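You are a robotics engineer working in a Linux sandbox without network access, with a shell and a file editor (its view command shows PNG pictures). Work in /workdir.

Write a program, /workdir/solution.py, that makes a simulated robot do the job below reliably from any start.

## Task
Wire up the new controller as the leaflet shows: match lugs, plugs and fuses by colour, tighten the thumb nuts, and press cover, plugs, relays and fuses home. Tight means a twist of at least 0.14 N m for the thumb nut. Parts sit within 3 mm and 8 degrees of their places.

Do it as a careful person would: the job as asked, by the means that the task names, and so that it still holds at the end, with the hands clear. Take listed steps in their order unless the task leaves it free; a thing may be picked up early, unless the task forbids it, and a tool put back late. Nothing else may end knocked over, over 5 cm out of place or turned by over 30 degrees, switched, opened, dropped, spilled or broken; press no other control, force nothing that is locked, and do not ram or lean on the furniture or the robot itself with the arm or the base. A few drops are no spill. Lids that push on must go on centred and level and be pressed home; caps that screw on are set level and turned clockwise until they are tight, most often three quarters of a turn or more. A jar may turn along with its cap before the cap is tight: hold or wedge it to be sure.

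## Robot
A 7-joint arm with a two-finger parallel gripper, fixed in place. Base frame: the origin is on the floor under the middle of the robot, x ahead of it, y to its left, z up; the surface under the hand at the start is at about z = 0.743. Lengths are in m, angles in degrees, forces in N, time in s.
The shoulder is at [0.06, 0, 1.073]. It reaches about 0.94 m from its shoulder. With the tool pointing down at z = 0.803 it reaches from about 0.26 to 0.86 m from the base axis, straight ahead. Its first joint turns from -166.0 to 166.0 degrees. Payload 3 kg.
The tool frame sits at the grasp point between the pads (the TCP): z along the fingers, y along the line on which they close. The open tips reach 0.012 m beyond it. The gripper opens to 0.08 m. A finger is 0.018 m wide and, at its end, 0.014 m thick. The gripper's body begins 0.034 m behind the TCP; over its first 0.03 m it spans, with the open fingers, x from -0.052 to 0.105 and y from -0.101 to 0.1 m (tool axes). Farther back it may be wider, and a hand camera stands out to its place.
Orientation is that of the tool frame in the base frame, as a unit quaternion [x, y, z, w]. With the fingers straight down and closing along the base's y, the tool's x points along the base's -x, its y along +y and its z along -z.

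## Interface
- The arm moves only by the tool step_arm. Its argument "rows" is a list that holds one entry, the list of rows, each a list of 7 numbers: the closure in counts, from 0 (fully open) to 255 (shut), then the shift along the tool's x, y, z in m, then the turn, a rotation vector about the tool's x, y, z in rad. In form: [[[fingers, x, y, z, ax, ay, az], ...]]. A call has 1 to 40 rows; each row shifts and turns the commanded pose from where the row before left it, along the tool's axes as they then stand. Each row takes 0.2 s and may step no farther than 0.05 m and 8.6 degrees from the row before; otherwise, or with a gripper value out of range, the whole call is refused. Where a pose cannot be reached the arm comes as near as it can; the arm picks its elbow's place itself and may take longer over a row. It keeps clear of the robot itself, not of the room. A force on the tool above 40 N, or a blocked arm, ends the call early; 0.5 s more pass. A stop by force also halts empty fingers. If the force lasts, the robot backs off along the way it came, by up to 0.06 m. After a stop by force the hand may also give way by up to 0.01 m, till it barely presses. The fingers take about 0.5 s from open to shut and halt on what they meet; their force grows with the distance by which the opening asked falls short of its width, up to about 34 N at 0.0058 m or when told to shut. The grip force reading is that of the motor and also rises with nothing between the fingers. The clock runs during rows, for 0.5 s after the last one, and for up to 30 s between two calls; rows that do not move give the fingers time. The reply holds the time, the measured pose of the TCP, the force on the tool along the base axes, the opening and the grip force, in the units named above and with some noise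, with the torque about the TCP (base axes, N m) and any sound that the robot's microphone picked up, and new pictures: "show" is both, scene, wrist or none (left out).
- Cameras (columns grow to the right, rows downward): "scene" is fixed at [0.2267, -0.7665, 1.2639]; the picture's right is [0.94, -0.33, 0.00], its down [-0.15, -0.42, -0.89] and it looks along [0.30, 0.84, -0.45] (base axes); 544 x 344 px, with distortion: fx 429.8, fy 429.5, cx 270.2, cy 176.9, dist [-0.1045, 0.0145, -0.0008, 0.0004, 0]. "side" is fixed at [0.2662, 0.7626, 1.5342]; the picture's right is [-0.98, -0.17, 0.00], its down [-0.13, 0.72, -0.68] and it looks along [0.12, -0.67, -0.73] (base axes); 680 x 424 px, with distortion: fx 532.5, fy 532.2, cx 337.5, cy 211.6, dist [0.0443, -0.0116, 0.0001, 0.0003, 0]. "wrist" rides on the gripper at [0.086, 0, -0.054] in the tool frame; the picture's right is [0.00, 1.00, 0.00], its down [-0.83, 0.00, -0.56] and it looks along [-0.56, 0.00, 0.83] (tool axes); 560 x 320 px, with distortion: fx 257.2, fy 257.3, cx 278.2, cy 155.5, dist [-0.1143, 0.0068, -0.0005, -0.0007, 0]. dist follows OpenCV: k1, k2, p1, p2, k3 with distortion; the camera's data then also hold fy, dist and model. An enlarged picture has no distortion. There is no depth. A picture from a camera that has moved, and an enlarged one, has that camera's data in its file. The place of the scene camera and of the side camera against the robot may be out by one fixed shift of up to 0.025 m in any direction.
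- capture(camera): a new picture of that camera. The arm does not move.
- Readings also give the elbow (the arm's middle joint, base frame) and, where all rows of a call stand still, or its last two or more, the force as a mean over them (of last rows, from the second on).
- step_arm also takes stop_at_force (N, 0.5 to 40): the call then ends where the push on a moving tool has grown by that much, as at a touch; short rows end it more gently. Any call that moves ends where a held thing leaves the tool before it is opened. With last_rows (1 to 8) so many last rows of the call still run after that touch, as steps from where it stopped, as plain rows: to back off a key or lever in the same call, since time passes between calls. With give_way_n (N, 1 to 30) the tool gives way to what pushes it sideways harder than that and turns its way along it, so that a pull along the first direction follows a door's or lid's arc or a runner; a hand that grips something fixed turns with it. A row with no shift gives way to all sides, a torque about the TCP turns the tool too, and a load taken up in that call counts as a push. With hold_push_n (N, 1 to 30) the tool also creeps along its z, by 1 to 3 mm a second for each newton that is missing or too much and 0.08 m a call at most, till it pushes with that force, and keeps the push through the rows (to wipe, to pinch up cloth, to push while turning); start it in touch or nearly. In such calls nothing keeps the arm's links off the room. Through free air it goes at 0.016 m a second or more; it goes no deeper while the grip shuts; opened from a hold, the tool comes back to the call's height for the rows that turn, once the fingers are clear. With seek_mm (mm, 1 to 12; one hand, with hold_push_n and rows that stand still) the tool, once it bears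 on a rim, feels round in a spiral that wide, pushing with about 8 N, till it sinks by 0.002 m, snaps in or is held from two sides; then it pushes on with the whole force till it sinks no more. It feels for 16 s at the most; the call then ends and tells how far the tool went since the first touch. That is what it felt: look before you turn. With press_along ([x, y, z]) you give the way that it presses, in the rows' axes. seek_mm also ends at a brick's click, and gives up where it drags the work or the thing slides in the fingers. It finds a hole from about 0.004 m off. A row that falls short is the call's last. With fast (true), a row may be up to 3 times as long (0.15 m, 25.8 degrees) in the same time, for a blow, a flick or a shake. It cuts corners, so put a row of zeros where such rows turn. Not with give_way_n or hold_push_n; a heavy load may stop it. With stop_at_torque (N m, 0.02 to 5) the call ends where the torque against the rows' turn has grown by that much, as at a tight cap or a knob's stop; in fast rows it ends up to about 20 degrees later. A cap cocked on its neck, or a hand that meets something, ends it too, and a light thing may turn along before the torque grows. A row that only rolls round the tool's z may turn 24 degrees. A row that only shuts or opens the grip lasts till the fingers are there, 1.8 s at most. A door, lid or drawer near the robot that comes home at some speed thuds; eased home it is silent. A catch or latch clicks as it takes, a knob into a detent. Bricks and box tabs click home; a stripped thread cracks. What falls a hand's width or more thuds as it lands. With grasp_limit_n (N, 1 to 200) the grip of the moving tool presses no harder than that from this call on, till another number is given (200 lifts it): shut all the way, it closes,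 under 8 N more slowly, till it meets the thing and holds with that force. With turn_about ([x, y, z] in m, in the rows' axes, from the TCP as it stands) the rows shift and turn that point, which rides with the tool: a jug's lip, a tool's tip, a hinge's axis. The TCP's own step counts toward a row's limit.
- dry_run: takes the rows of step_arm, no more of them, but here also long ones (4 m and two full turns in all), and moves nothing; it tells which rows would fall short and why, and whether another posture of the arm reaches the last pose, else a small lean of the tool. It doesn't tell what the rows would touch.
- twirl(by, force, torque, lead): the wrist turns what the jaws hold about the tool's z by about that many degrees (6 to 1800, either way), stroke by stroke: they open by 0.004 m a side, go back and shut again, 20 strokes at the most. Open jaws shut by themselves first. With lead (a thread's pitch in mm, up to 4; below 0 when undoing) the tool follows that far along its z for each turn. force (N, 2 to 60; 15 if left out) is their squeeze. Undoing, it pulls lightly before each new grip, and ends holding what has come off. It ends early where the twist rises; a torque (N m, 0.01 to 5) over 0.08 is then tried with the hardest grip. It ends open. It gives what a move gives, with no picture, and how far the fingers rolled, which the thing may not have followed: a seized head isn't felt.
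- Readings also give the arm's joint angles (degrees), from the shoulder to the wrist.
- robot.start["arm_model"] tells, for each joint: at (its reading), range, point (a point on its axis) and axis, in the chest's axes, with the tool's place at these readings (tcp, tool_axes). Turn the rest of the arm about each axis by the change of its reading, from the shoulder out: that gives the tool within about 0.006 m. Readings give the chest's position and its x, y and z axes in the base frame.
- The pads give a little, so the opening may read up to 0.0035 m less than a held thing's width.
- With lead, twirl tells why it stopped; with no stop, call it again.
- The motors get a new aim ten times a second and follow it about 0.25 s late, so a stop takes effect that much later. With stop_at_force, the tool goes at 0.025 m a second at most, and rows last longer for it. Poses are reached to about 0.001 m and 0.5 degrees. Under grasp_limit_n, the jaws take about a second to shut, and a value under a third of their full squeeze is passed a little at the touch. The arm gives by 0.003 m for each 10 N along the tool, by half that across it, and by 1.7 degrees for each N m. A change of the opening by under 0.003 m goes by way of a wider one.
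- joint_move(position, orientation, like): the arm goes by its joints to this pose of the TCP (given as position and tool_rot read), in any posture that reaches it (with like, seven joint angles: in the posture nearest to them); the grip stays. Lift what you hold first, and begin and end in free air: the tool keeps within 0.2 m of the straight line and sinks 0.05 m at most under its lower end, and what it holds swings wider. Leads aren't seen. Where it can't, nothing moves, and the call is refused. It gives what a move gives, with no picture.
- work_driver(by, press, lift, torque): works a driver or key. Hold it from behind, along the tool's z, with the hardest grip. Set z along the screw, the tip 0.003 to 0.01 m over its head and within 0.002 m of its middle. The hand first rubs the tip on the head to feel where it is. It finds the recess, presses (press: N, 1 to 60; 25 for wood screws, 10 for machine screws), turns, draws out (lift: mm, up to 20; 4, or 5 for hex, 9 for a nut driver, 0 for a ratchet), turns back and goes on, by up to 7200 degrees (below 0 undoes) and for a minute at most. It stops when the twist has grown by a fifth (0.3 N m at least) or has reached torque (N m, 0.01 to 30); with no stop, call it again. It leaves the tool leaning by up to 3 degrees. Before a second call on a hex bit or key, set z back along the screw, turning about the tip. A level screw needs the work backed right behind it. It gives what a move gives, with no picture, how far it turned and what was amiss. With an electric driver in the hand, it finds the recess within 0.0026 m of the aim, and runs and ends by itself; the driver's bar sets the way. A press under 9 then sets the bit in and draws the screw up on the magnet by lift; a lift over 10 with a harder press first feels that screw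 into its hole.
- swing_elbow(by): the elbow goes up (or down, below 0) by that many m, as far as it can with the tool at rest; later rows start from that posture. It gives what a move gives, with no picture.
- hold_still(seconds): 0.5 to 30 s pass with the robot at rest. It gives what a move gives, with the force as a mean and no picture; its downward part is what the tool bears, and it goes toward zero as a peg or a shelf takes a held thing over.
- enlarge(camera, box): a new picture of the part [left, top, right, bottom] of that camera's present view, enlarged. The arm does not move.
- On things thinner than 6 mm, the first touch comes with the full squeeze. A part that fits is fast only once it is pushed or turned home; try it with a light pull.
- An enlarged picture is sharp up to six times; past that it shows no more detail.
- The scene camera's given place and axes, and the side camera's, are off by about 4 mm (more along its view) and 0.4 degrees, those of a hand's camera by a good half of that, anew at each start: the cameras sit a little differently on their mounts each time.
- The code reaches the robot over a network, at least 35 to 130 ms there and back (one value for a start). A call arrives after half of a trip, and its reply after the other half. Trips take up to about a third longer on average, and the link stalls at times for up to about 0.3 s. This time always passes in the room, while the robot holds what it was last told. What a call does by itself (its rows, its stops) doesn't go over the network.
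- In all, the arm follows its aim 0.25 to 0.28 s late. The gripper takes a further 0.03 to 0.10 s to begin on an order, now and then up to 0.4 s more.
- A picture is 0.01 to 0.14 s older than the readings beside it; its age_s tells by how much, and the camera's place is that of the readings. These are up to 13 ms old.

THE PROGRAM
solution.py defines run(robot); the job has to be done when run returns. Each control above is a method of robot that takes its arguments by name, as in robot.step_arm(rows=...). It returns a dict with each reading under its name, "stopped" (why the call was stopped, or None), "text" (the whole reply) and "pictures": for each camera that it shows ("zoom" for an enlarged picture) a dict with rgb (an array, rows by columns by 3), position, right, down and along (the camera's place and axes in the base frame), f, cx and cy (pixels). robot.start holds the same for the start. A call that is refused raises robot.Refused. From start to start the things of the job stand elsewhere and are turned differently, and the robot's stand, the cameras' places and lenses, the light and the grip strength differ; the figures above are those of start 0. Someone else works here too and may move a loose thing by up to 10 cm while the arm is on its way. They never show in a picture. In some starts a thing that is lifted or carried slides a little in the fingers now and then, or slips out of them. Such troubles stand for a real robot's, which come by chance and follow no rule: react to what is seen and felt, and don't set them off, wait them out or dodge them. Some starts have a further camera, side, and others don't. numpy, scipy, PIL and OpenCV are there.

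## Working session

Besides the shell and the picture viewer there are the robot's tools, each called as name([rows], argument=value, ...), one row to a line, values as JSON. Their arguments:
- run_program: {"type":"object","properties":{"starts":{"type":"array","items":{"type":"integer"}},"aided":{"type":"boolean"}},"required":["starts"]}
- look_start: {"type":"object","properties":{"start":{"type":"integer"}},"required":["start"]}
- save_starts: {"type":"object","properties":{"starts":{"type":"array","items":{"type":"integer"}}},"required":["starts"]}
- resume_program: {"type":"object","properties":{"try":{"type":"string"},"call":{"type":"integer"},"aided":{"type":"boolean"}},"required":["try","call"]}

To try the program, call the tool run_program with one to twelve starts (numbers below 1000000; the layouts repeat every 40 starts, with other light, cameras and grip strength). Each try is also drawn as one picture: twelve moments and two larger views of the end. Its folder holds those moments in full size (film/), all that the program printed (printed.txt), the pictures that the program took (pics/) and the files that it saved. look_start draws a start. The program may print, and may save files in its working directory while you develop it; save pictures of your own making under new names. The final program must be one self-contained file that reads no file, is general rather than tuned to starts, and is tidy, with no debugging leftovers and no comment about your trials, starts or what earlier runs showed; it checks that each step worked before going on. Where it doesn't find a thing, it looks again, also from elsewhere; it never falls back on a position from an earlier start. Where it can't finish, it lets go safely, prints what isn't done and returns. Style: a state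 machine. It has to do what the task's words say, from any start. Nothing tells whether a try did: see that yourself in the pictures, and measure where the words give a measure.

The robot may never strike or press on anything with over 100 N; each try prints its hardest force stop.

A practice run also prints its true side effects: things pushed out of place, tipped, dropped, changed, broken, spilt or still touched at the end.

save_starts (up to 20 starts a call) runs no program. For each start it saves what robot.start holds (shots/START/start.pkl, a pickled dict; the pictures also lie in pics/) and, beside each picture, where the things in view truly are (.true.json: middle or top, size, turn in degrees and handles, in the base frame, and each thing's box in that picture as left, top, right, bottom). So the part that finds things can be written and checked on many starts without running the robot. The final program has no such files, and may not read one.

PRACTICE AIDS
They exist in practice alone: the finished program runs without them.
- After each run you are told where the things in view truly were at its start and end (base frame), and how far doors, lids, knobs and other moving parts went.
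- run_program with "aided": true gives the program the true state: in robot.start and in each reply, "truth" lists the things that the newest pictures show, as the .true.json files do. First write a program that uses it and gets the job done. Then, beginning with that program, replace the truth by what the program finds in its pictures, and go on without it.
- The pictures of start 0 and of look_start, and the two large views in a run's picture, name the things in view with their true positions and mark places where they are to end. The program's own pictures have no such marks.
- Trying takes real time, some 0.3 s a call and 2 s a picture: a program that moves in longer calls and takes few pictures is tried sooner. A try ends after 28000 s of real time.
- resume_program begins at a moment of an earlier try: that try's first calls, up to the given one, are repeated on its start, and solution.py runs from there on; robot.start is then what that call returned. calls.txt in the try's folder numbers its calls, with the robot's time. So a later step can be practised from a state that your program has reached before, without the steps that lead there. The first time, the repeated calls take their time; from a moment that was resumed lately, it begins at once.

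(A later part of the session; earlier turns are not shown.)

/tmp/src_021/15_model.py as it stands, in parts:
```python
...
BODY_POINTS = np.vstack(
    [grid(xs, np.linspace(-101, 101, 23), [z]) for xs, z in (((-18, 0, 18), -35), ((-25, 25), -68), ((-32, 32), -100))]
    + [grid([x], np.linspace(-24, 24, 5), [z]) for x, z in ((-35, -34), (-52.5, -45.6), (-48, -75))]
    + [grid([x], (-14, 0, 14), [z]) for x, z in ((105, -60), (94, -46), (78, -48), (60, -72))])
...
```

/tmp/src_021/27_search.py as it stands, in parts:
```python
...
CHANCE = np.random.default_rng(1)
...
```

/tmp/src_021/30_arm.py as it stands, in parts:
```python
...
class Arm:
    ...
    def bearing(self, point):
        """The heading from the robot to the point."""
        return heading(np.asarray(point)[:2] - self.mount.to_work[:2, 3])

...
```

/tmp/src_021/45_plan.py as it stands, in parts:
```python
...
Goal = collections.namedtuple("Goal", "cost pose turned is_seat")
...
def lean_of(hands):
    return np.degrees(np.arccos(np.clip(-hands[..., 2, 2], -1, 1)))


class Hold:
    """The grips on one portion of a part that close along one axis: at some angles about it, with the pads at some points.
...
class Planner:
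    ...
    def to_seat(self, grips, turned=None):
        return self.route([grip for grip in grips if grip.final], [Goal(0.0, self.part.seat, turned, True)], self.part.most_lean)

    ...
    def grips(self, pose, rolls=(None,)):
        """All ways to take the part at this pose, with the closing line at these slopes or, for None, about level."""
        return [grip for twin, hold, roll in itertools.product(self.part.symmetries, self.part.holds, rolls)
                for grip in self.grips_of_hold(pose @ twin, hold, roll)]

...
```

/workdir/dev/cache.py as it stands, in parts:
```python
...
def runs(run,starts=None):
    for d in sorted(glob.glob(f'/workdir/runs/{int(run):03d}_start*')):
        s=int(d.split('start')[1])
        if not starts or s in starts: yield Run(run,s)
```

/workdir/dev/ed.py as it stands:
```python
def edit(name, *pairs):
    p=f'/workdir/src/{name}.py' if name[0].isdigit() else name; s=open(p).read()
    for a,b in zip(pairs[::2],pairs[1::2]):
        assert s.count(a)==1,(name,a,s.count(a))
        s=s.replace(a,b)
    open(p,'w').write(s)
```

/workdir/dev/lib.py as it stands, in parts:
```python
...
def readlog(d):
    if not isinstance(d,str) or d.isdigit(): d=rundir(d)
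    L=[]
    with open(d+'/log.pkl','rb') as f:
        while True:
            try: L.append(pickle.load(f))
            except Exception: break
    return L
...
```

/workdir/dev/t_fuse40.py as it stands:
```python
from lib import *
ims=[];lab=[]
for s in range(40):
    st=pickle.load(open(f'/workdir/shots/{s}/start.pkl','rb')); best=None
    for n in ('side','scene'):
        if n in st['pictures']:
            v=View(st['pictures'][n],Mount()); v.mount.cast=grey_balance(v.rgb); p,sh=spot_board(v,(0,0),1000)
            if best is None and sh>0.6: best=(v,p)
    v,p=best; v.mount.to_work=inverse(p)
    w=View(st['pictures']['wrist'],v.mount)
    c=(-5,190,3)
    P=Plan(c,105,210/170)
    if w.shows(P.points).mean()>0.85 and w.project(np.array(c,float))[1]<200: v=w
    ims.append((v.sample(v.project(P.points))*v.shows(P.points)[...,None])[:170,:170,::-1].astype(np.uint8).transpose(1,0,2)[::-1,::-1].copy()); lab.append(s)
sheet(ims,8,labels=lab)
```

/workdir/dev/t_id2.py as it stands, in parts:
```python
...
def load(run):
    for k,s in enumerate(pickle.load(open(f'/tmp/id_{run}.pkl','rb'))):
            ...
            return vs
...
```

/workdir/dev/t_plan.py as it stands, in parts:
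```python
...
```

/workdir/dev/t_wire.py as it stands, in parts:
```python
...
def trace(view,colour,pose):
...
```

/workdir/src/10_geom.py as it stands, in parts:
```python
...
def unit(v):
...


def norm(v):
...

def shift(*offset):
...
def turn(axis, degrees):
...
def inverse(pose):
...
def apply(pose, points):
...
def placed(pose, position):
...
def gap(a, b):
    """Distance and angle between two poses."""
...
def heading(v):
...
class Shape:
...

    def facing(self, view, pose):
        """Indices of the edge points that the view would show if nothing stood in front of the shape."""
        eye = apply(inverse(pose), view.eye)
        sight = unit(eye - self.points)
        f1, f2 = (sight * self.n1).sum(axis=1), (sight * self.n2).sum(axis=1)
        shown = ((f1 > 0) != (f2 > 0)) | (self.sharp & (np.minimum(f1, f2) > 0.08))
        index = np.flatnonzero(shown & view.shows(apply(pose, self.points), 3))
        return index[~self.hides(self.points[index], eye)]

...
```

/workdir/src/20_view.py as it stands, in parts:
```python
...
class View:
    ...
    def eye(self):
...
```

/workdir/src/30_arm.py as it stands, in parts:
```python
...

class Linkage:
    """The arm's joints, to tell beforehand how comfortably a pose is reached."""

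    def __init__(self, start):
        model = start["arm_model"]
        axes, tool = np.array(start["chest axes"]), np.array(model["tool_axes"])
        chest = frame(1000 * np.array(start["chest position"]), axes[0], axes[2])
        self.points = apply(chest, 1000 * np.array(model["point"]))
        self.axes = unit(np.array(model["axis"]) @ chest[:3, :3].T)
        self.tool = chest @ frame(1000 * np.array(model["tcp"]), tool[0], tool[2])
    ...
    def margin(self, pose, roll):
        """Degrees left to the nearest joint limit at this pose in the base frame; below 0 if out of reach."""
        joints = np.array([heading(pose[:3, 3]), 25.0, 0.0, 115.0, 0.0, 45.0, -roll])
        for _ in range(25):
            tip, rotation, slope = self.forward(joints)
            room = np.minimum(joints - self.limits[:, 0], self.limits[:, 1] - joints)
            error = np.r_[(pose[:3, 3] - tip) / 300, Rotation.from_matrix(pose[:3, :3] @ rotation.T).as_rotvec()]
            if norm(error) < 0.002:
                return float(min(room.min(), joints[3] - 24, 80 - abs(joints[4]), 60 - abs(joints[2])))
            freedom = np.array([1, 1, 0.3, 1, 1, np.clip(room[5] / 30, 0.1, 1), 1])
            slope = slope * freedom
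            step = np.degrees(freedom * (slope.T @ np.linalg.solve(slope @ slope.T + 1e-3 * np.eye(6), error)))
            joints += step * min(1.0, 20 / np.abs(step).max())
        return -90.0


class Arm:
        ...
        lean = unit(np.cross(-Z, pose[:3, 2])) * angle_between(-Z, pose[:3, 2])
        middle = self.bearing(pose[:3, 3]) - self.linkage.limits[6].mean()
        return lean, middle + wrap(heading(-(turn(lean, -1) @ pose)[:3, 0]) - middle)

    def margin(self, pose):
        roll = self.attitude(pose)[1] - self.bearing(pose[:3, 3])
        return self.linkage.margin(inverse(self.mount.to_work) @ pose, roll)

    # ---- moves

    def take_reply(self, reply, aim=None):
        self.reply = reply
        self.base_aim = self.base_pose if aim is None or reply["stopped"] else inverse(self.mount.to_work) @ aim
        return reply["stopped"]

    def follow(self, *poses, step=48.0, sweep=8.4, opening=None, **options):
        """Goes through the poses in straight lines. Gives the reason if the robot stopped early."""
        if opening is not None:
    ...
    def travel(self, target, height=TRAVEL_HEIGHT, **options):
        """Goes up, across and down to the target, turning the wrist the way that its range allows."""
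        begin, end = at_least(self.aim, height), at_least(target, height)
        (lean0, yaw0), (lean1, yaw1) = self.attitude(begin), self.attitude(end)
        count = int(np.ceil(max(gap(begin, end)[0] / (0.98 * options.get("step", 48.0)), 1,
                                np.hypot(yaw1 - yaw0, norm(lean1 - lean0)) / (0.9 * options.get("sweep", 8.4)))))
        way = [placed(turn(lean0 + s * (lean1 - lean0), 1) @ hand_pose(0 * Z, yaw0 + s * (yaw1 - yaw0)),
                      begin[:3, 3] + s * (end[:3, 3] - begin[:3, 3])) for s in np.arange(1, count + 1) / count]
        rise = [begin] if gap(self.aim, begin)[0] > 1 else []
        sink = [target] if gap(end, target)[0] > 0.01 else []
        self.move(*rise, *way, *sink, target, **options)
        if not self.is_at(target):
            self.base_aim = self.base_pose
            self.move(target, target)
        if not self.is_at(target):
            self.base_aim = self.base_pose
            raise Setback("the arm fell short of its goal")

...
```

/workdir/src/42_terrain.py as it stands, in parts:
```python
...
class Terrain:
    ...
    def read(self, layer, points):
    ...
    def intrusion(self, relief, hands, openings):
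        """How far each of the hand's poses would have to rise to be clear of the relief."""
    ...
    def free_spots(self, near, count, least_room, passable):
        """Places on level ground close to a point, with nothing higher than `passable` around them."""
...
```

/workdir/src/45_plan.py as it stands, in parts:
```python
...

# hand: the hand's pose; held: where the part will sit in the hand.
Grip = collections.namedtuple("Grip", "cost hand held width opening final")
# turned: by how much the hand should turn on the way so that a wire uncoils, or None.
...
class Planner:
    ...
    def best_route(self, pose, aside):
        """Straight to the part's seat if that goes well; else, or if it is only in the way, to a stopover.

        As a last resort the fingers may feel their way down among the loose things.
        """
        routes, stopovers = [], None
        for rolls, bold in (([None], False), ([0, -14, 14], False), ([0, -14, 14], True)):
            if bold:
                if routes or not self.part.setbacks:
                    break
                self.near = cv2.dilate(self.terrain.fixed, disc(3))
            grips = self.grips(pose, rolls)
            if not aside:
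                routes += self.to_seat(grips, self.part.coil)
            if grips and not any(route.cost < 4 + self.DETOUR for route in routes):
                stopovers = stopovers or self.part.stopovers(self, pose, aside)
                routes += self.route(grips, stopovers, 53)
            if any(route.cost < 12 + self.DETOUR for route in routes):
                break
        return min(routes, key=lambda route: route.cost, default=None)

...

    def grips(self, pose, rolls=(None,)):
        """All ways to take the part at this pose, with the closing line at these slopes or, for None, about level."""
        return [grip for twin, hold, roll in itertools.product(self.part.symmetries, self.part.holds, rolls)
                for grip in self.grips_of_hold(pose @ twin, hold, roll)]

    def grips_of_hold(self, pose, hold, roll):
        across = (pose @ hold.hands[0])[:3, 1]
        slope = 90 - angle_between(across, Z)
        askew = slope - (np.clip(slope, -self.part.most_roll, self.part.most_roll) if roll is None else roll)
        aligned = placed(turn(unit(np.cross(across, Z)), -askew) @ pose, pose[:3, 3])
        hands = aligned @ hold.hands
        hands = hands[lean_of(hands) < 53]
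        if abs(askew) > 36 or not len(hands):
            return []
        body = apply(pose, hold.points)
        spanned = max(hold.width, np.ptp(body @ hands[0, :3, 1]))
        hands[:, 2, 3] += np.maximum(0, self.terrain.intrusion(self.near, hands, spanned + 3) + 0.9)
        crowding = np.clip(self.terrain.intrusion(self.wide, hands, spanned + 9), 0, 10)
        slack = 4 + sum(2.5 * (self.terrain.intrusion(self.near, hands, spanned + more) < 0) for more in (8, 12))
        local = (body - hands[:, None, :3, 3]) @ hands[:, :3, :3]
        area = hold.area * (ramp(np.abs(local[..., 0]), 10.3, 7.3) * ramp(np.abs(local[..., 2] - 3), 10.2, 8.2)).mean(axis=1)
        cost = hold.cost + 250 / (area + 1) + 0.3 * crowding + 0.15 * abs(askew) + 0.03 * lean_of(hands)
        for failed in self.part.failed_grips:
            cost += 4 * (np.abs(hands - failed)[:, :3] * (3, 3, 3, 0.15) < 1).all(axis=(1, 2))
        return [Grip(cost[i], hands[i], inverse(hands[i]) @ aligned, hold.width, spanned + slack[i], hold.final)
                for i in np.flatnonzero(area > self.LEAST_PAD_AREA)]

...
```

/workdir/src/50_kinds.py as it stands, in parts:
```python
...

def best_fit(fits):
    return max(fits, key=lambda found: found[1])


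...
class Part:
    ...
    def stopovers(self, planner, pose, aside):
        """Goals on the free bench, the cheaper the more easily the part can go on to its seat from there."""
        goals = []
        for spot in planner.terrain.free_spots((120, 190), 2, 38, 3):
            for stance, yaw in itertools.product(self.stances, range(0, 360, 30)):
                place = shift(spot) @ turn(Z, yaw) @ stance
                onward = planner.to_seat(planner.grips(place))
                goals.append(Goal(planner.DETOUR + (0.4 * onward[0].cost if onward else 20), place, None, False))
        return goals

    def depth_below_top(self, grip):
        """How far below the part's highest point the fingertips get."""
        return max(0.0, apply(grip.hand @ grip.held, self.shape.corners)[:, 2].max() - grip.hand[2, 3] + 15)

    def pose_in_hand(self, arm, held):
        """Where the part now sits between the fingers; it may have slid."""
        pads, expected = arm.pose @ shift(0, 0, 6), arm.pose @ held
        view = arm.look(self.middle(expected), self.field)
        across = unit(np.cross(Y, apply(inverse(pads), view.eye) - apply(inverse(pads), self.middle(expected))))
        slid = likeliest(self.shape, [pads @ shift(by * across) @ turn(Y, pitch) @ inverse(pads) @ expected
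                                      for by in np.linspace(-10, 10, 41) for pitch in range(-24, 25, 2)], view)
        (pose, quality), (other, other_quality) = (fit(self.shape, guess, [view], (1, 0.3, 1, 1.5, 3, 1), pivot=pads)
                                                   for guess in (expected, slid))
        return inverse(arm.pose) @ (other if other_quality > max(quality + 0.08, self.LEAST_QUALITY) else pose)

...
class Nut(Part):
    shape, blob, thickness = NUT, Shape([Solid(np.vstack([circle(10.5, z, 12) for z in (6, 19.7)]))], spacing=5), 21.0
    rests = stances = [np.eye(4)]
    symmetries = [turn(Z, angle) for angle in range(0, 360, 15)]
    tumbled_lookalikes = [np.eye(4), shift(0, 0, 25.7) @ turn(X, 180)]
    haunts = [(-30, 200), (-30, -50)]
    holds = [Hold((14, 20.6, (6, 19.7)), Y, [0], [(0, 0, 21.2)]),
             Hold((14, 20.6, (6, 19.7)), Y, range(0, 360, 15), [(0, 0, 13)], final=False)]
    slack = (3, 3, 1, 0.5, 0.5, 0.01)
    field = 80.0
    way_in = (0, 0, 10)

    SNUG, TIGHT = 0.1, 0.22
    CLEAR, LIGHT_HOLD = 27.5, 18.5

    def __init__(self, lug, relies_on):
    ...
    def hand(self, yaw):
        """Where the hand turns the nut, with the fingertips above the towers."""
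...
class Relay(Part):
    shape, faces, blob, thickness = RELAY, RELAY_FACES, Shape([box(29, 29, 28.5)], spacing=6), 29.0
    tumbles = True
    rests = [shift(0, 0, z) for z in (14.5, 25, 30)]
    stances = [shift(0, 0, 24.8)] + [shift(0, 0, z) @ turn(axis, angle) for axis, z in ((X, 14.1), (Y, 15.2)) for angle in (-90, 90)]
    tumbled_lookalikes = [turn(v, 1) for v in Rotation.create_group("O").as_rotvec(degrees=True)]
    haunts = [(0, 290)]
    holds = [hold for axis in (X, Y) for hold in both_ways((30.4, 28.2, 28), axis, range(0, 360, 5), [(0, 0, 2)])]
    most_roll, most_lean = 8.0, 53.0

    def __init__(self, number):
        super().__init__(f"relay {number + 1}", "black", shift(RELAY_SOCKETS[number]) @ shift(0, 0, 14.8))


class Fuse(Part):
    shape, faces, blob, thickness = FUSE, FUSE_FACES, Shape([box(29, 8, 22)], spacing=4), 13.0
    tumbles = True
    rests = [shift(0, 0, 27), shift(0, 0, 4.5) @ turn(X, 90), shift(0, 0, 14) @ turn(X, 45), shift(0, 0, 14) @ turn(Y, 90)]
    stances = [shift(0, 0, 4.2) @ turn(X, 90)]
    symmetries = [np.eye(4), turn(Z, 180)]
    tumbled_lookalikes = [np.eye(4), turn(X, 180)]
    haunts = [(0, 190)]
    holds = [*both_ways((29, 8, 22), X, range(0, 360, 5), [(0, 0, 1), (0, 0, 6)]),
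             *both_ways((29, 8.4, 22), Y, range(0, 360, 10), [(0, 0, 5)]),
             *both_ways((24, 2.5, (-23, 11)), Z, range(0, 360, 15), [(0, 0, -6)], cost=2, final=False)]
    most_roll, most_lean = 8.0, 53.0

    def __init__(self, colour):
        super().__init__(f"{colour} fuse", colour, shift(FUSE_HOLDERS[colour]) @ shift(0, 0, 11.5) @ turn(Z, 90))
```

```bash
cd /workdir/dev && cat replan.py && time python t_fuse40.py && python - <<'E'
import json,glob
for s in (0,6,11):
    for f in glob.glob(f'/workdir/shots/{s}/pics/*side*.true.json')[:1] or glob.glob(f'/workdir/shots/{s}/pics/*.true.json')[:1]:
        j=json.load(open(f)); j=j if isinstance(j,list) else j.get('things',j)
        for t in j:
            if 'fuse' in str(t.get('name','')): print(s,t)
E
```

```text
"""replan.py run start:call ... : redo survey + plan at the plan state at/before that call"""
from lib import *
def allparts():
    lugs=[Lug(c) for c in STUDS]
    return {p.name:p for p in lugs+[Nut(l,[l]) for l in lugs]+[Cover()]+[Plug(c) for c in PLUG_SOCKETS]+[Relay(0),Relay(1)]+[Fuse(c) for c in FUSE_HOLDERS]}
class FakeRobot: pass
def fakearm(L,V):
    r=FakeRobot(); r.start=dict(L[0]['start']); r.start['pictures']['wrist']['rgb']=np.zeros(L[0]['shape'],np.uint8)
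    a=Arm(r); a.mount=V[0].mount; return a
def scenery(done=()): return [(BOARD,np.eye(4)),(TRAY,np.eye(4))]+[(p.shape,p.seat) for p in done if not isinstance(p,Lug)]
def terrain_pic(T,c,half=90,size=300):
    i,j=T.cells(c); h=np.maximum(T.loose,T.fixed); h=np.pad(h,half)[j:j+2*half,i:i+2*half]
    return cv2.resize(cv2.applyColorMap(np.clip((h+3)*7,0,255).astype(np.uint8),cv2.COLORMAP_TURBO),(size,size),interpolation=0).transpose(1,0,2)[::-1,::-1].copy()
def top_pic(v,c,half=90,size=300,z=3):
    P=Plan((c[0],c[1],z),half,2*half/size)
    return (v.sample(v.project(P.points))*v.shows(P.points)[...,None])[:size,:size,::-1].astype(np.uint8).transpose(1,0,2)[::-1,::-1].copy()
def mark(im,c,g,half=90):
    s=im.shape[0]/(2*half)
    for side in (-1,1):
        q=apply(g.hand,rectangle(17.6,sorted((side*g.opening/2,side*(g.opening/2+13.5))),12.2))
        cv2.polylines(im,[np.int32((half-(q[:,1::-1]-c[1::-1]))*s)],True,(255,255,255),1)
def describe(arm,r):
    if not r: return None
    g=r.grip; h=r.goal.pose@inverse(g.held); f=lambda h:f"y{arm.attitude(h)[1]:.0f} l{lean_of(h)*(1 if h[2,0]>=0 else -1):.0f} m{arm.margin(h):.0f}"
    return f"cost {r.cost:.1f} w{g.width:.0f}/{g.opening:.0f} {f(g.hand)} -> {'seat' if r.goal.is_seat else np.round(r.goal.pose[:3,3])} {f(h)}"
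if __name__=='__main__':
  ims=[];lab=[]
  for a in sys.argv[2:]:
    s,n=map(int,a.split(':')); d=f'/workdir/runs/{int(sys.argv[1]):03d}_start{s}'; L=readlog(d); V=logviews(d)
    st=[e for e in L if e['kind']=='state' and e['state']=='plan' and e['n']<=n][-1]; P=allparts(); part=P[st['part']]; pose=st['partpose']
    W=[v for v in V if v.e['n']<=st['n']]; wide=[v for v in W if v.e['where'].startswith('look_around')][-1]; close=[W[-1]]
    if 'views' in st: wide=V[st['wide']]; close=[V[k] for k in st['views']]; part.coil=st['coil']
    T=Terrain(); T.furnish([P[k] for k in st['done']],None)
    T.survey([wide,*close],part.shape,pose); arm=fakearm(L,V); pl=Planner(arm,T,part); r=pl.best_route(pose,st.get('aside',False))
    print(a,part.name,np.round(untwist(pose)),len(pl.grips(pose)),describe(arm,r))
    c=pose[:3,3]; t=terrain_pic(T,c,70,200); p=top_pic(wide,c,70,200)
    if r: mark(t,c,r[1],70); mark(p,c,r[1],70)
    ims.append(np.hstack([p,t])); lab.append(a)
  sheet(ims,3,labels=lab)
real	1m2.198s
user	1m1.667s
sys	0m1.080s
```

View /tmp/m.png

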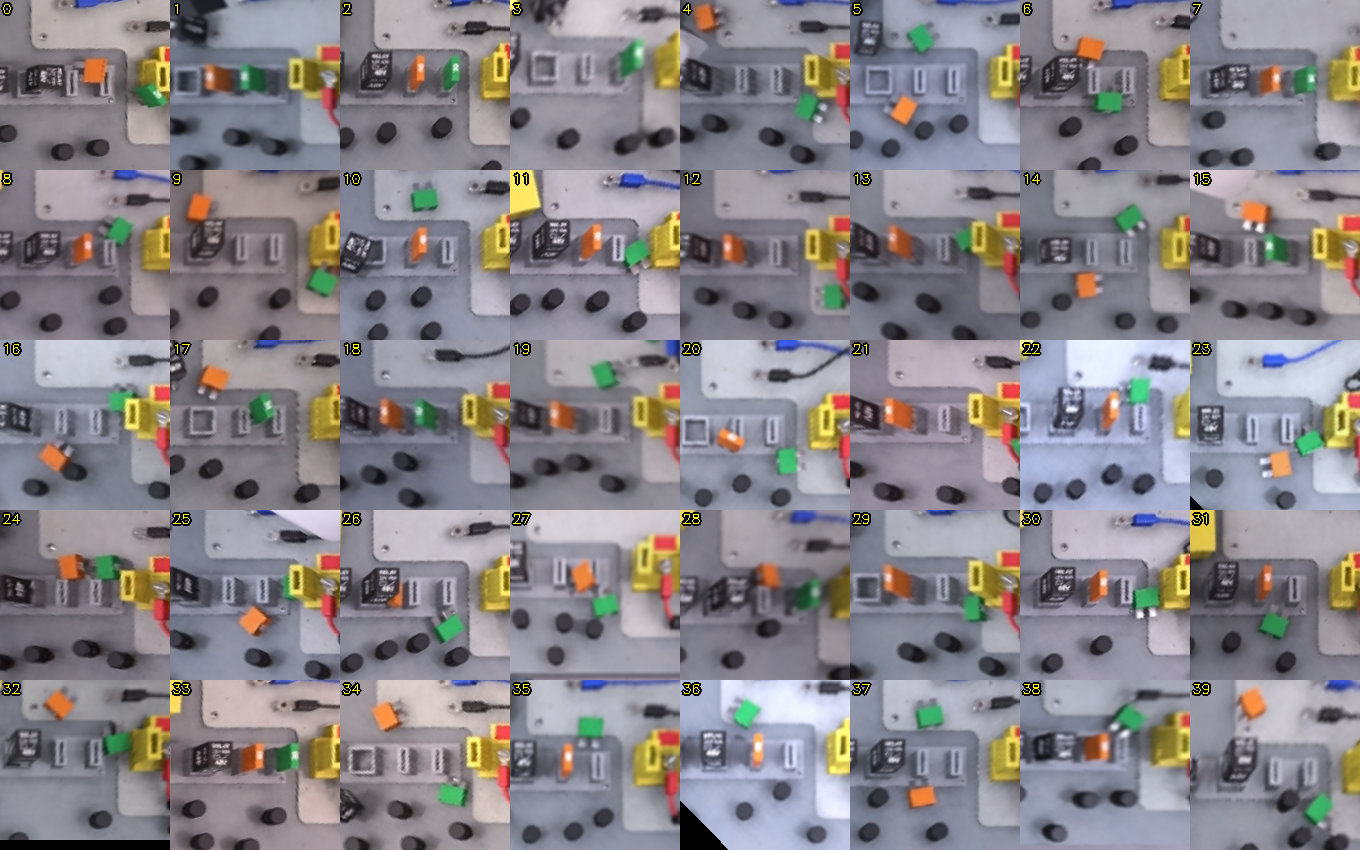

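```bash
cd /workdir/dev && cat t_hand.py; grep -h "fit pose_in_hand\|^== put_in\|^== set_down" ../runs/021_*/trace.txt | awk '/fit/{q[n++%2]=substr($3,2)} /^==/{k=$NF; k=($3=="thumb")?"nut":($3=="relay"||$3=="cover")?$3:$4; m=(q[0]>q[1])?q[0]:q[1]; s[k]=s[k]" "m} END{for(k in s) print k, s[k]}' | python -c "
import sys,numpy as np
for l in sys.stdin:
    k,*v=l.split(); v=np.array(v,float); print(k,len(v),np.percentile(v,[0,5,25,50]).round(2))"
cat > t_body.py <<'E'
from cache import *
for run in (20,21):
  for R in runs(run):
    M=[e for e in R.L if e['kind']=='move']; o=[]
    for e in M:
        B=inverse(e['mount']['to_work'])@e['pose']; P=apply(B,BODY_POINTS); d=np.minimum(185-P[:,0],190-np.abs(P[:,1])); o.append((d.max(),e['n'],P[d.argmax()].round()))
    d,n,p=max(o,key=lambda t:t[0]); print(run,R.start,np.round(inverse(R.m.to_work)[:2,3]),round(heading(inverse(R.m.to_work)[:3,0])),round(d),n,p)
E
python t_body.py
```

```text
"""t_hand.py run start:call ... : in-hand fits"""
from cache import *
ims=[];lab=[]
for a in sys.argv[2:]:
    s,n=map(int,a.split(':')); R=Run(sys.argv[1],s); v=R.at(n); st=v.e['st']; part=allparts()[st['part']]
    if v.e['where'].startswith('pose_in_hand'):
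        class A: pose=v.hand; look=staticmethod(lambda *a:v)
        held=part.pose_in_hand(A,st['held']); print(a,np.round(untwist(held@inverse(st['held'])),1))
        ims.append(crop(v,[(part.shape,v.hand@st['held']),(part.shape,v.hand@held)],part.middle(v.hand@held),(70,60),300))
    else: ims.append(crop(v,[],v.e['point'],(90,77),300))
    lab.append(a+v.e['where'][:12])
for i in ims: i[:]=(255*(i/255.)**0.7).astype(np.uint8)
sheet(ims,4,labels=lab)
relay 16 [0.46 0.5  0.88 0.94]
nut 64 [0.3  0.63 0.71 0.78]
lug 75 [0.34 0.4  0.66 0.74]
fuse 1 [0.92 0.92 0.92 0.92]
plug 15 [0.84 0.87 0.93 0.96]
cover 5 [0.91 0.91 0.91 0.94]
20 0 [375.  50.] 0 -3 485 [ 188.  106. 1099.]
20 16 [442. 230.] 45 -24 281 [ 167.  214. 1034.]
20 18 [ 230. -300.] -45 -4 178 [ 184. -194.  859.]
20 19 [300. 300.] 45 -25 244 [ 123.  215. 1076.]
20 22 [371. 301.] 45 -63 228 [179. 253. 849.]
20 29 [336. 265.] 45 -3 273 [ 129.  193. 1066.]
20 3 [407. 336.] 45 -62 358 [242. 252. 878.]
20 30 [442. 230.] 45 -26 290 [ 166.  216. 1034.]
20 4 [407. 407.] 45 -141 145 [251. 331. 915.]
20 9 [406. 265.] 45 -21 128 [206. 203. 876.]
21 40 [375.  50.] 0 16 1090 [ 169.  127. 1034.]
21 41 [375.  50.] 0 -1 207 [186. 187. 935.]
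21 42 [300. 301.] 45 0 637 [144. 190. 907.]
21 44 [407. 407.] 45 -87 969 [ 272.  254. 1035.]
21 45 [336. 265.] 45 -5 435 [ 178.  195. 1078.]
21 46 [406. 265.] 45 -12 1374 [ 197.  201. 1031.]
21 47 [371. 230.] 45 -17 1774 [ 201.  207. 1078.]
21 48 [406. 194.] 45 26 137 [155. 164. 830.]
21 49 [407. 265.] 45 2 871 [ 183.  186. 1076.]
21 50 [406. 265.] 45 -1 209 [  84.  191. 1029.]
21 51 [336. 336.] 45 -18 755 [ 203.  179. 1033.]
21 52 [336. 407.] 45 -39 1409 [ 223.  229. 1033.]
```

```bash
cd /workdir/dev && cat tr.sh; grep -h -o "| *[^|]*\(own body\|itself\|out of reach\|could not\|fell short\)[^|]*\|[0-9] [^|0-9]*\(own body\|itself\)[^|]*" ../runs/02[01]_*/trace.txt | sed 's/[0-9.]\+/N/g' | sort | uniq -c | sort -rn | head; cat > t_body2.py <<'E'
from cache import *
for run in (19,20,21):
  for R in runs(run):
    k=0
    for e in R.L:
        if e['kind']=='move' and any(w in e['reply']['text'] for w in ('own body','itself')):
            B=inverse(e['mount']['to_work'])@e['pose']; P=apply(B,BODY_POINTS); d=np.minimum(185-P[:,0],190-np.abs(P[:,1])); k+=1
            if k<4: print(run,R.start,e['n'],B[:3,3].round(),round(d.max()),P[d.argmax()].round(),np.round(e['reply']['joint angles']))
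E
python t_body2.py
```

```text
#!/bin/bash
# tr.sh run : shortened trace
d=$(ls -d /workdir/runs/$(printf %03d $((10#$1)))_start${2:-*} | head -1)
sed 's/(the readings are from after the stop)//; s/; the commanded pose.*//; s/mean force: [^|]*|\?//; s/the force on the tool changed by as much as was asked/force/; s/it sank and bears again, or is held from two sides/sank/; s/the tool went since the first touch/went/; s/stopped in row/stop/; s/  */ /g; s/\[ /[/g' $d/trace.txt
      2 | out of reach, approached as far as the arm can: row N, N, N, N, N, N, N (row N: joint N, N at its end (N is at the shoulder); short by N m and N degrees)
```

```bash
cd /workdir/dev && grep -n -B3 "fell short\|blocked\|robot" ../runs/020_start18/trace.txt ../runs/021_start4[02]/trace.txt | cut -c10-330 | head -24
```

```text
21_start40/trace.txt-549-  #417 view 70 look_around<search at [-30. 200.   5.]
21_start40/trace.txt-550-  #418 view 71 identify<search at [-94.  43.  -3.]
21_start40/trace.txt-551-   fit identify q0.61 at[-93.5  42.1  -3. ] x[-0.99  0.15 -0.  ] z[-0. -0.  1.]
21_start40/trace.txt:552:  #419 t716 travel<views_from_around p[-89.1 115.1 162.9] y-22 l4 d[-3.4 79.1 66.3] F[ 0.5 -0.4 -0.1] w27.6/0 out of reach, approached as far as the arm can: row 4 (row 4: the arm would meet the robot's body; short by 0.031 m and 6.0 degrees)
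21_start40/trace.txt:553:  #420 t717 travel<views_from_around p[-89.1 115.4 162.9] y-22 l4 d[-3.3 79.4 66.3] F[-0.1  0.2  0.4] w27.6/0 out of reach, approached as far as the arm can: row 1 (row 1: the arm would meet the robot's body; short by 0.035 m and 7.0 degrees)
21_start40/trace.txt:554:  #421 t718 travel<views_from_around p[-89.1 115.4 162.9] y-22 l4 d[ 0.7 62.2 66.2] F[-0.5 -0.2  0.2] w27.6/0 out of reach, approached as far as the arm can: row 1 (row 1: the arm would meet the robot's body; short by 0.007 m and 8.0 degrees)
21_start40/trace.txt:555:  #422 t719 travel<views_from_around p[-89.1 115.4 162.9] y-22 l4 d[ 0.7 62.2 66.3] F[ 0.2 -0.5 -0.3] w27.6/0 out of reach, approached as far as the arm can: row 1 (row 1: the arm would meet the robot's body; short by 0.008 m and 8.0 degrees)
21_start40/trace.txt:556:  #423 t720 travel<views_from_around p[-89.1 115.4 162.9] y-21 l4 d[15.5 71.9 66.2] F[-0.4 -0.   0.4] w27.6/0 out of reach, approached as far as the arm can: row 1 (row 1: the arm would meet the robot's body; short by 0.004 m and 7.0 degrees)
21_start40/trace.txt:557:  #424 t720 travel<views_from_around p[-89.1 115.4 162.9] y-21 l4 d[15.5 72.  66.2] F[-0.2  0.7  0.5] w27.6/0 out of reach, approached as far as the arm can: row 1 (row 1: the arm would meet the robot's body; short by 0.005 m and 8.0 degrees)

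21_start40/trace.txt-616-  #464 view 83 look_around<search at [-60. 260.   5.]
21_start40/trace.txt-617-  #465 view 84 identify<search at [-95.  45.  -3.]
21_start40/trace.txt-618-   fit identify q0.58 at[-93.6  42.5  -2.6] x[-0.66 -0.75 -0.  ] z[ 0. -0.  1.]
21_start40/trace.txt:619:  #466 t797 travel<views_from_around p[-102.3  131.2  157.8] y-24 l4 d[-15.8  93.6  61.2] F[ 0.  -0.4  0.8] w36.6/0 out of reach, approached as far as the arm can: row 4 (row 4: the arm would meet the robot's body; short by 0.024 m and 4.0 degrees)
21_start40/trace.txt:620:  #467 t798 travel<views_from_around p[-102.3  131.4  157.9] y-24 l4 d[-15.9  93.7  61.3] F[ 0.4 -0.4  0. ] w36.6/0 out of reach, approached as far as the arm can: row 1 (row 1: the arm would meet the robot's body; short by 0.039 m and 6.0 degrees)
21_start40/trace.txt:621:  #468 t798 travel<views_from_around p[-102.3  131.4  157.9] y-24 l4 d[-11.6  76.5  61.3] F[0.7 0.2 0.5] w36.6/0 out of reach, approached as far as the arm can: row 1 (row 1: the arm would meet the robot's body; short by 0.007 m and 7.0 degrees)
21_start40/trace.txt:622:  #469 t799 travel<views_from_around p[-102.3  131.4  157.9] y-24 l4 d[-11.7  76.5  61.2] F[0.7 0.4 0.1] w36.6/0 out of reach, approached as far as the arm can: row 1 (row 1: the arm would meet the robot's body; short by 0.009 m and 8.0 degrees)
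21_start40/trace.txt:623:  #470 t800 travel<views_from_around p[-102.3  131.4  157.9] y-24 l4 d[ 3.1 86.3 61.2] F[-0.3 -0.4  0.6] w36.6/0 out of reach, approached as far as the arm can: row 1 (row 1: the arm would meet the robot's body; short by 0.004 m and 8.0 degrees)
21_start40/trace.txt:624:  #471 t801 travel<views_from_around p[-102.3  131.4  157.9] y-24 l4 d[ 3.  86.4 61.2] F[ 0.6 -0.1 -0.5] w36.6/0 out of reach, approached as far as the arm can: row 1 (row 1: the arm would meet the robot's body; short by 0.005 m and 8.0 degrees)

21_start40/trace.txt-748-  #565 view 100 look_around<search at [-30. 200.   5.]
21_start40/trace.txt-749-  #566 view 101 identify<search at [-94.  43.  -3.]
21_start40/trace.txt-750-   fit identify q0.59 at[-93.5  42.1  -3.2] x[-0.93 -0.38  0.  ] z[0. 0. 1.]
21_start40/trace.txt:751:  #567 t960 travel<views_from_around p[-91.  118.2 166.7] y-20 l4 d[-5.4 82.4 70. ] F[ 0.9 -0.5 -0.5] w27.8/0 out of reach, approached as far as the arm can: row 3 (row 3: the arm would meet the robot's body; short by 0.003 m and 1.0 degrees)
```

```bash
cd /workdir/dev && cat > t_body2.py <<'E'
from cache import *
seen=set()
for run in range(12,22):
  for d in glob.glob(f'/workdir/runs/{run:03d}_start*'):
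    if not os.path.exists(d+'/trace.txt') or "robot's body" not in open(d+'/trace.txt').read(): continue
    for e in readlog(d):
        if e['kind']=='move' and "robot's body" in e['reply']['text']:
            B=inverse(e['mount']['to_work'])@e['pose']; P=apply(B,BODY_POINTS); dd=np.minimum(185-P[:,0],190-np.abs(P[:,1])); key=tuple((B[:3,3]/25).round())
            if key not in seen: print(d[-11:],e['n'],B[:3,3].round(),round(dd.max()),P[dd.argmax()].round(),np.round(e['reply']['joint angles']).astype(int))
            seen.add(key)
E
python t_body2.py | head -20
```

```text
/016_start1 483 [324. 120. 940.] -31 [216. 133. 996.] [-41 -99  75 167  78 100 -28]
021_start40 419 [286. 165. 906.] -3 [180. 193. 958.] [ -7 -50  63 174  56  49  23]
021_start40 582 [280. 109. 979.] 13 [ 172.  122. 1034.] [-104   85  124  174  -58   87   71]
021_start40 599 [ 278. -120.  975.] 15 [ 170. -133. 1030.] [-161   83  123  174  -57   83   14]
021_start40 663 [277. 116. 978.] 16 [ 169.  102. 1032.] [-102   84  124  174  -58   86   73]
021_start40 679 [ 280. -108.  979.] 12 [ 173. -122. 1034.] [-157   85  124  174  -57   86   17]
021_start40 736 [324.  46. 953.] -31 [ 216.   33. 1007.] [-126   67  123  174  -56   68   34]
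021_start40 820 [329.   6. 950.] -35 [ 220.   -0. 1004.] [-135   67  123  174  -57   68   30]
021_start40 917 [312.  36. 956.] -27 [ 212.   -4. 1012.] [ 58 -81 -62 174 -63  83  23]
021_start40 945 [287.  44. 985.] 5 [ 180.   31. 1041.] [-44 -99  58 174  61 101 -38]
```

```bash
cd /workdir/dev && cat > /tmp/e1.py <<'E'
import sys; sys.path.insert(0,'/workdir/dev')
from ed import edit
edit('30_arm',
'''class Linkage:
''','''def trespass(pose):
    """How far the hand, at a pose in the base frame, reaches into the room that the robot keeps around itself."""
    points = apply(pose, BODY_POINTS)
    return float(np.minimum(185 - points[:, 0], 190 - np.abs(points[:, 1])).max())


class Linkage:
''',
'''return float(min(room.min(), joints[3] - 24, 80 - abs(joints[4]), 60 - abs(joints[2])))''',
'''return float(min(*room, joints[3] - 24, 80 - abs(joints[4]), 60 - abs(joints[2]), 5 - trespass(pose) / 2))''',
'''        rise = [begin] if gap(self.aim, begin)[0] > 1 else []
''','''        way[:-1] = map(self.clear_of_robot, way[:-1])
        rise = [begin] if gap(self.aim, begin)[0] > 1 else []
''',
'''    # ---- moves
''','''    def clear_of_robot(self, pose):
        outward = apply(turn(Z, self.bearing(pose[:3, 3])), X)
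        return shift(1.3 * max(0.0, trespass(inverse(self.mount.to_work) @ pose)) * outward) @ pose

    # ---- moves
''')
edit('10_geom',
'''    def facing(self, view, pose):
''','''    def resting(self, attitude):
        """The pose with the same attitude in which the shape stands on the origin."""
        pose = placed(attitude, 0 * Z)
        return shift(0, 0, -apply(pose, self.corners)[:, 2].min()) @ pose

    def facing(self, view, pose):
''')
edit('45_plan',
'''# hand: the hand's pose; held: where the part will sit in the hand.
Grip = collections.namedtuple("Grip", "cost hand held width opening final")''',
'''# hand: the hand's pose; held: where the part will sit in the hand; doubt: by how much more its width may be off.
Grip = collections.namedtuple("Grip", "cost hand held width doubt opening final")''',
'''        As a last resort the fingers may feel their way down among the loose things.
        """
        routes, stopovers = [], None
        for rolls, bold in (([None], False), ([0, -14, 14], False), ([0, -14, 14], True)):
''','''        Where room is short the fingers may close askew and, as a last resort, feel their way down among loose things.
        """
        routes, stopovers = [], None
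        level, sloping = [(None, 0)], [(roll, 0) for roll in (0, -14, 14)]
        skewed = list(itertools.product((None, -14, 14), (-45, -30, -15, 15, 30, 45)))
        for slants, bold in ((level, False), (sloping, False), (skewed, False), (sloping + skewed, True)):
''',
'''            grips = self.grips(pose, rolls)
''','''            grips = self.grips(pose, slants)
''',
'''    def grips(self, pose, rolls=(None,)):
        """All ways to take the part at this pose, with the closing line at these slopes or, for None, about level."""
        return [grip for twin, hold, roll in itertools.product(self.part.symmetries, self.part.holds, rolls)
                for grip in self.grips_of_hold(pose @ twin, hold, roll)]

    def grips_of_hold(self, pose, hold, roll):
''','''    def grips(self, pose, slants=((None, 0),)):
        """All ways to take the part at this pose. A slant is the closing line's slope (None: about level) and its skew."""
        return [grip for twin, hold, slant in itertools.product(self.part.symmetries, self.part.holds, slants)
                for grip in self.grips_of_hold(pose @ twin, hold, *slant)]

    def grips_of_hold(self, pose, hold, roll, skew):
''',
'''        aligned = placed(turn(unit(np.cross(across, Z)), -askew) @ pose, pose[:3, 3])
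        hands = aligned @ hold.hands
        hands = hands[lean_of(hands) < 53]
        if abs(askew) > 36 or not len(hands):
            return []
        body = apply(pose, hold.points)
        spanned = max(hold.width, np.ptp(body @ hands[0, :3, 1]))
        hands[:, 2, 3] += np.maximum(0, self.terrain.intrusion(self.near, hands, spanned + 3) + 0.9)
''','''        aligned = placed(turn(Z, skew) @ turn(unit(np.cross(across, Z)), -askew) @ pose, pose[:3, 3])
        hands = aligned @ hold.hands
        hands = hands[lean_of(hands) < 53]
        if abs(askew) > 36 or not len(hands):
            return []
        body = apply(pose, hold.points)
        spanned, off_centre = np.full(len(hands), max(hold.width, np.ptp(body @ hands[0, :3, 1]))), np.zeros(len(hands))
        if skew:
            local = (np.vstack([body[::4], apply(pose, self.part.shape.points[::3])]) - hands[:, None, :3, 3]) @ hands[:, :3, :3]
            between = (np.abs(local[..., 0]) < 10.3) & (local[..., 2] < 13)
            left, right = (np.max(side * local[..., 1], axis=1, where=between, initial=0) for side in (-1, 1))
            spanned, off_centre = left + right, (right - left) / 2
        hands[:, :3, 3] += off_centre[:, None] * hands[:, :3, 1]
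        hands[:, 2, 3] += np.maximum(0, self.terrain.intrusion(self.near, hands, spanned + 3) + 0.9)
''',
'''0.3 * crowding + 0.15 * abs(askew) + 0.03 * lean_of(hands)''','''0.3 * crowding + 0.15 * abs(askew) + 0.1 * abs(skew) + 0.03 * lean_of(hands)''',
'''        return [Grip(cost[i], hands[i], inverse(hands[i]) @ aligned, hold.width, spanned + slack[i], hold.final)
''','''        return [Grip(cost[i], hands[i], shift(0, off_centre[i], 0) @ inverse(hands[i]) @ aligned, hold.width,
                     0.3 * np.hypot(askew, skew), spanned[i] + slack[i], hold.final and not skew)
''')
edit('50_kinds',
'''        """Goals on the free bench, the cheaper the more easily the part can go on to its seat from there."""
        goals = []
        for spot in planner.terrain.free_spots((120, 190), 2, 38, 3):
            for stance, yaw in itertools.product(self.stances, range(0, 360, 30)):
                place = shift(spot) @ turn(Z, yaw) @ stance
                onward = planner.to_seat(planner.grips(place))
                goals.append(Goal(planner.DETOUR + (0.4 * onward[0].cost if onward else 20), place, None, False))
        return goals
''','''        """Goals on the free bench, the cheaper the more easily the part can go on to its seat from there.

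        The part may be set down a little tilted, so that it tips into its stance.
        """
        goals = []
        for spot in planner.terrain.free_spots(CLEARING, 2, 38, 3):
            for stance, yaw in itertools.product(self.stances, range(0, 360, 30)):
                place = shift(spot) @ turn(Z, yaw)
                onward = planner.to_seat(planner.grips(place @ self.shape.resting(stance)))
                cost = planner.DETOUR + (0.4 * onward[0].cost if onward else 15 - 8 * stance[2, 2]) + CHANCE.uniform(0, 0.5)
                goals += [Goal(cost + 0.3 * norm(tilt), place @ self.shape.resting(turn(tilt, 1) @ stance), None, False)
                          for tilt in (0 * X, 15 * X, -15 * X, 15 * Y, -15 * Y)]
        return goals

    def refuge(self, terrain, pose):
        """Where to put the part back if, taken from this pose, it does not go in."""
        spots = terrain.free_spots(CLEARING, 1, 38, 3) if self.tumbles else []
        return shift(spots[0]) @ self.shape.resting(pose) if spots else pose
''',
'''def best_fit(fits):''','''CLEARING = (120, 190)


def best_fit(fits):''',
'''for pitch in range(-24, 25, 2)], view)''','''for pitch in range(-44, 45, 2)], view)''',
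'''    rests = stances = [np.eye(4)]
    symmetries = [turn(Z, angle) for angle in range(0, 360, 15)]''','''    rests = [np.eye(4)]
    stances = [np.eye(4), turn(X, 90)]
    symmetries = [turn(Z, angle) for angle in range(0, 360, 15)]''',
'''             Hold((14, 20.6, (6, 19.7)), Y, range(0, 360, 15), [(0, 0, 13)], final=False)]''',
'''             Hold((14, 20.6, (6, 19.7)), Y, range(0, 360, 10), [(0, 0, 13)], final=False),
             Hold((12, 12, (0, 20)), Z, (-5, 5), [(0, 0, 10)], cost=1, final=False)]''',
'''    stances = [shift(0, 0, 24.8)] + [shift(0, 0, z) @ turn(axis, angle) for axis, z in ((X, 14.1), (Y, 15.2)) for angle in (-90, 90)]
''','''    stances = [np.eye(4)] + [turn(axis, angle) for axis in (X, Y) for angle in (-90, 90)]
''',
'''    most_roll, most_lean = 8.0, 53.0

    def __init__(self, number):''','''    most_roll, most_lean = 8.0, 53.0
    carrying_height = 100.0

    def __init__(self, number):''',
'''    most_roll, most_lean = 8.0, 53.0

    def __init__(self, colour):''','''    most_roll, most_lean = 8.0, 53.0
    carrying_height = 100.0

    def __init__(self, colour):''',
'''    stances = [shift(0, 0, 4.2) @ turn(X, 90)]
''','''    stances = [turn(X, 90), turn(Y, 90), turn(X, 180)]
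''')
E
python /tmp/e1.py && time python t_plan.py 21 40:434 49:760 48:773 51:879 46:1102
```

```text
40:434 434 thumb nut on the yellow stud [-60. 260.   6.] x [0.27 0.96 0.1 ] z [ 0.96 -0.28  0.1 ] 82 cost 19.2 w21/31 y164 l-24 m42 -> [120. 190.   2.] y60 l45 m54
49:760 760 thumb nut on the red stud [-109.  201.   17.] x [0.79 0.6  0.11] z [ 0.07  0.1  -0.99] 214 None
48:773 773 thumb nut on the red stud [ 50. -16.  11.] x [1.   0.01 0.  ] z [ 0.01 -1.   -0.07] 0 None
51:879 879 green fuse [ -7. 144.   4.] x [-0.5   0.87  0.02] z [0.87 0.5  0.03] 0 cost 19.3 w29/52 y75 l-2 m45 -> [142. 145.   4.] y30 l-0 m60
46:1102 1094 green fuse [-30. 192.   9.] x [-0.09 -1.    0.  ] z [-1.    0.09 -0.03] 74 cost 16.4 w29/38 y-5 l14 m52 -> [106. 143.   4.] y-120 l15 m28
real	0m24.560s
user	0m24.220s
sys	0m1.324s
```

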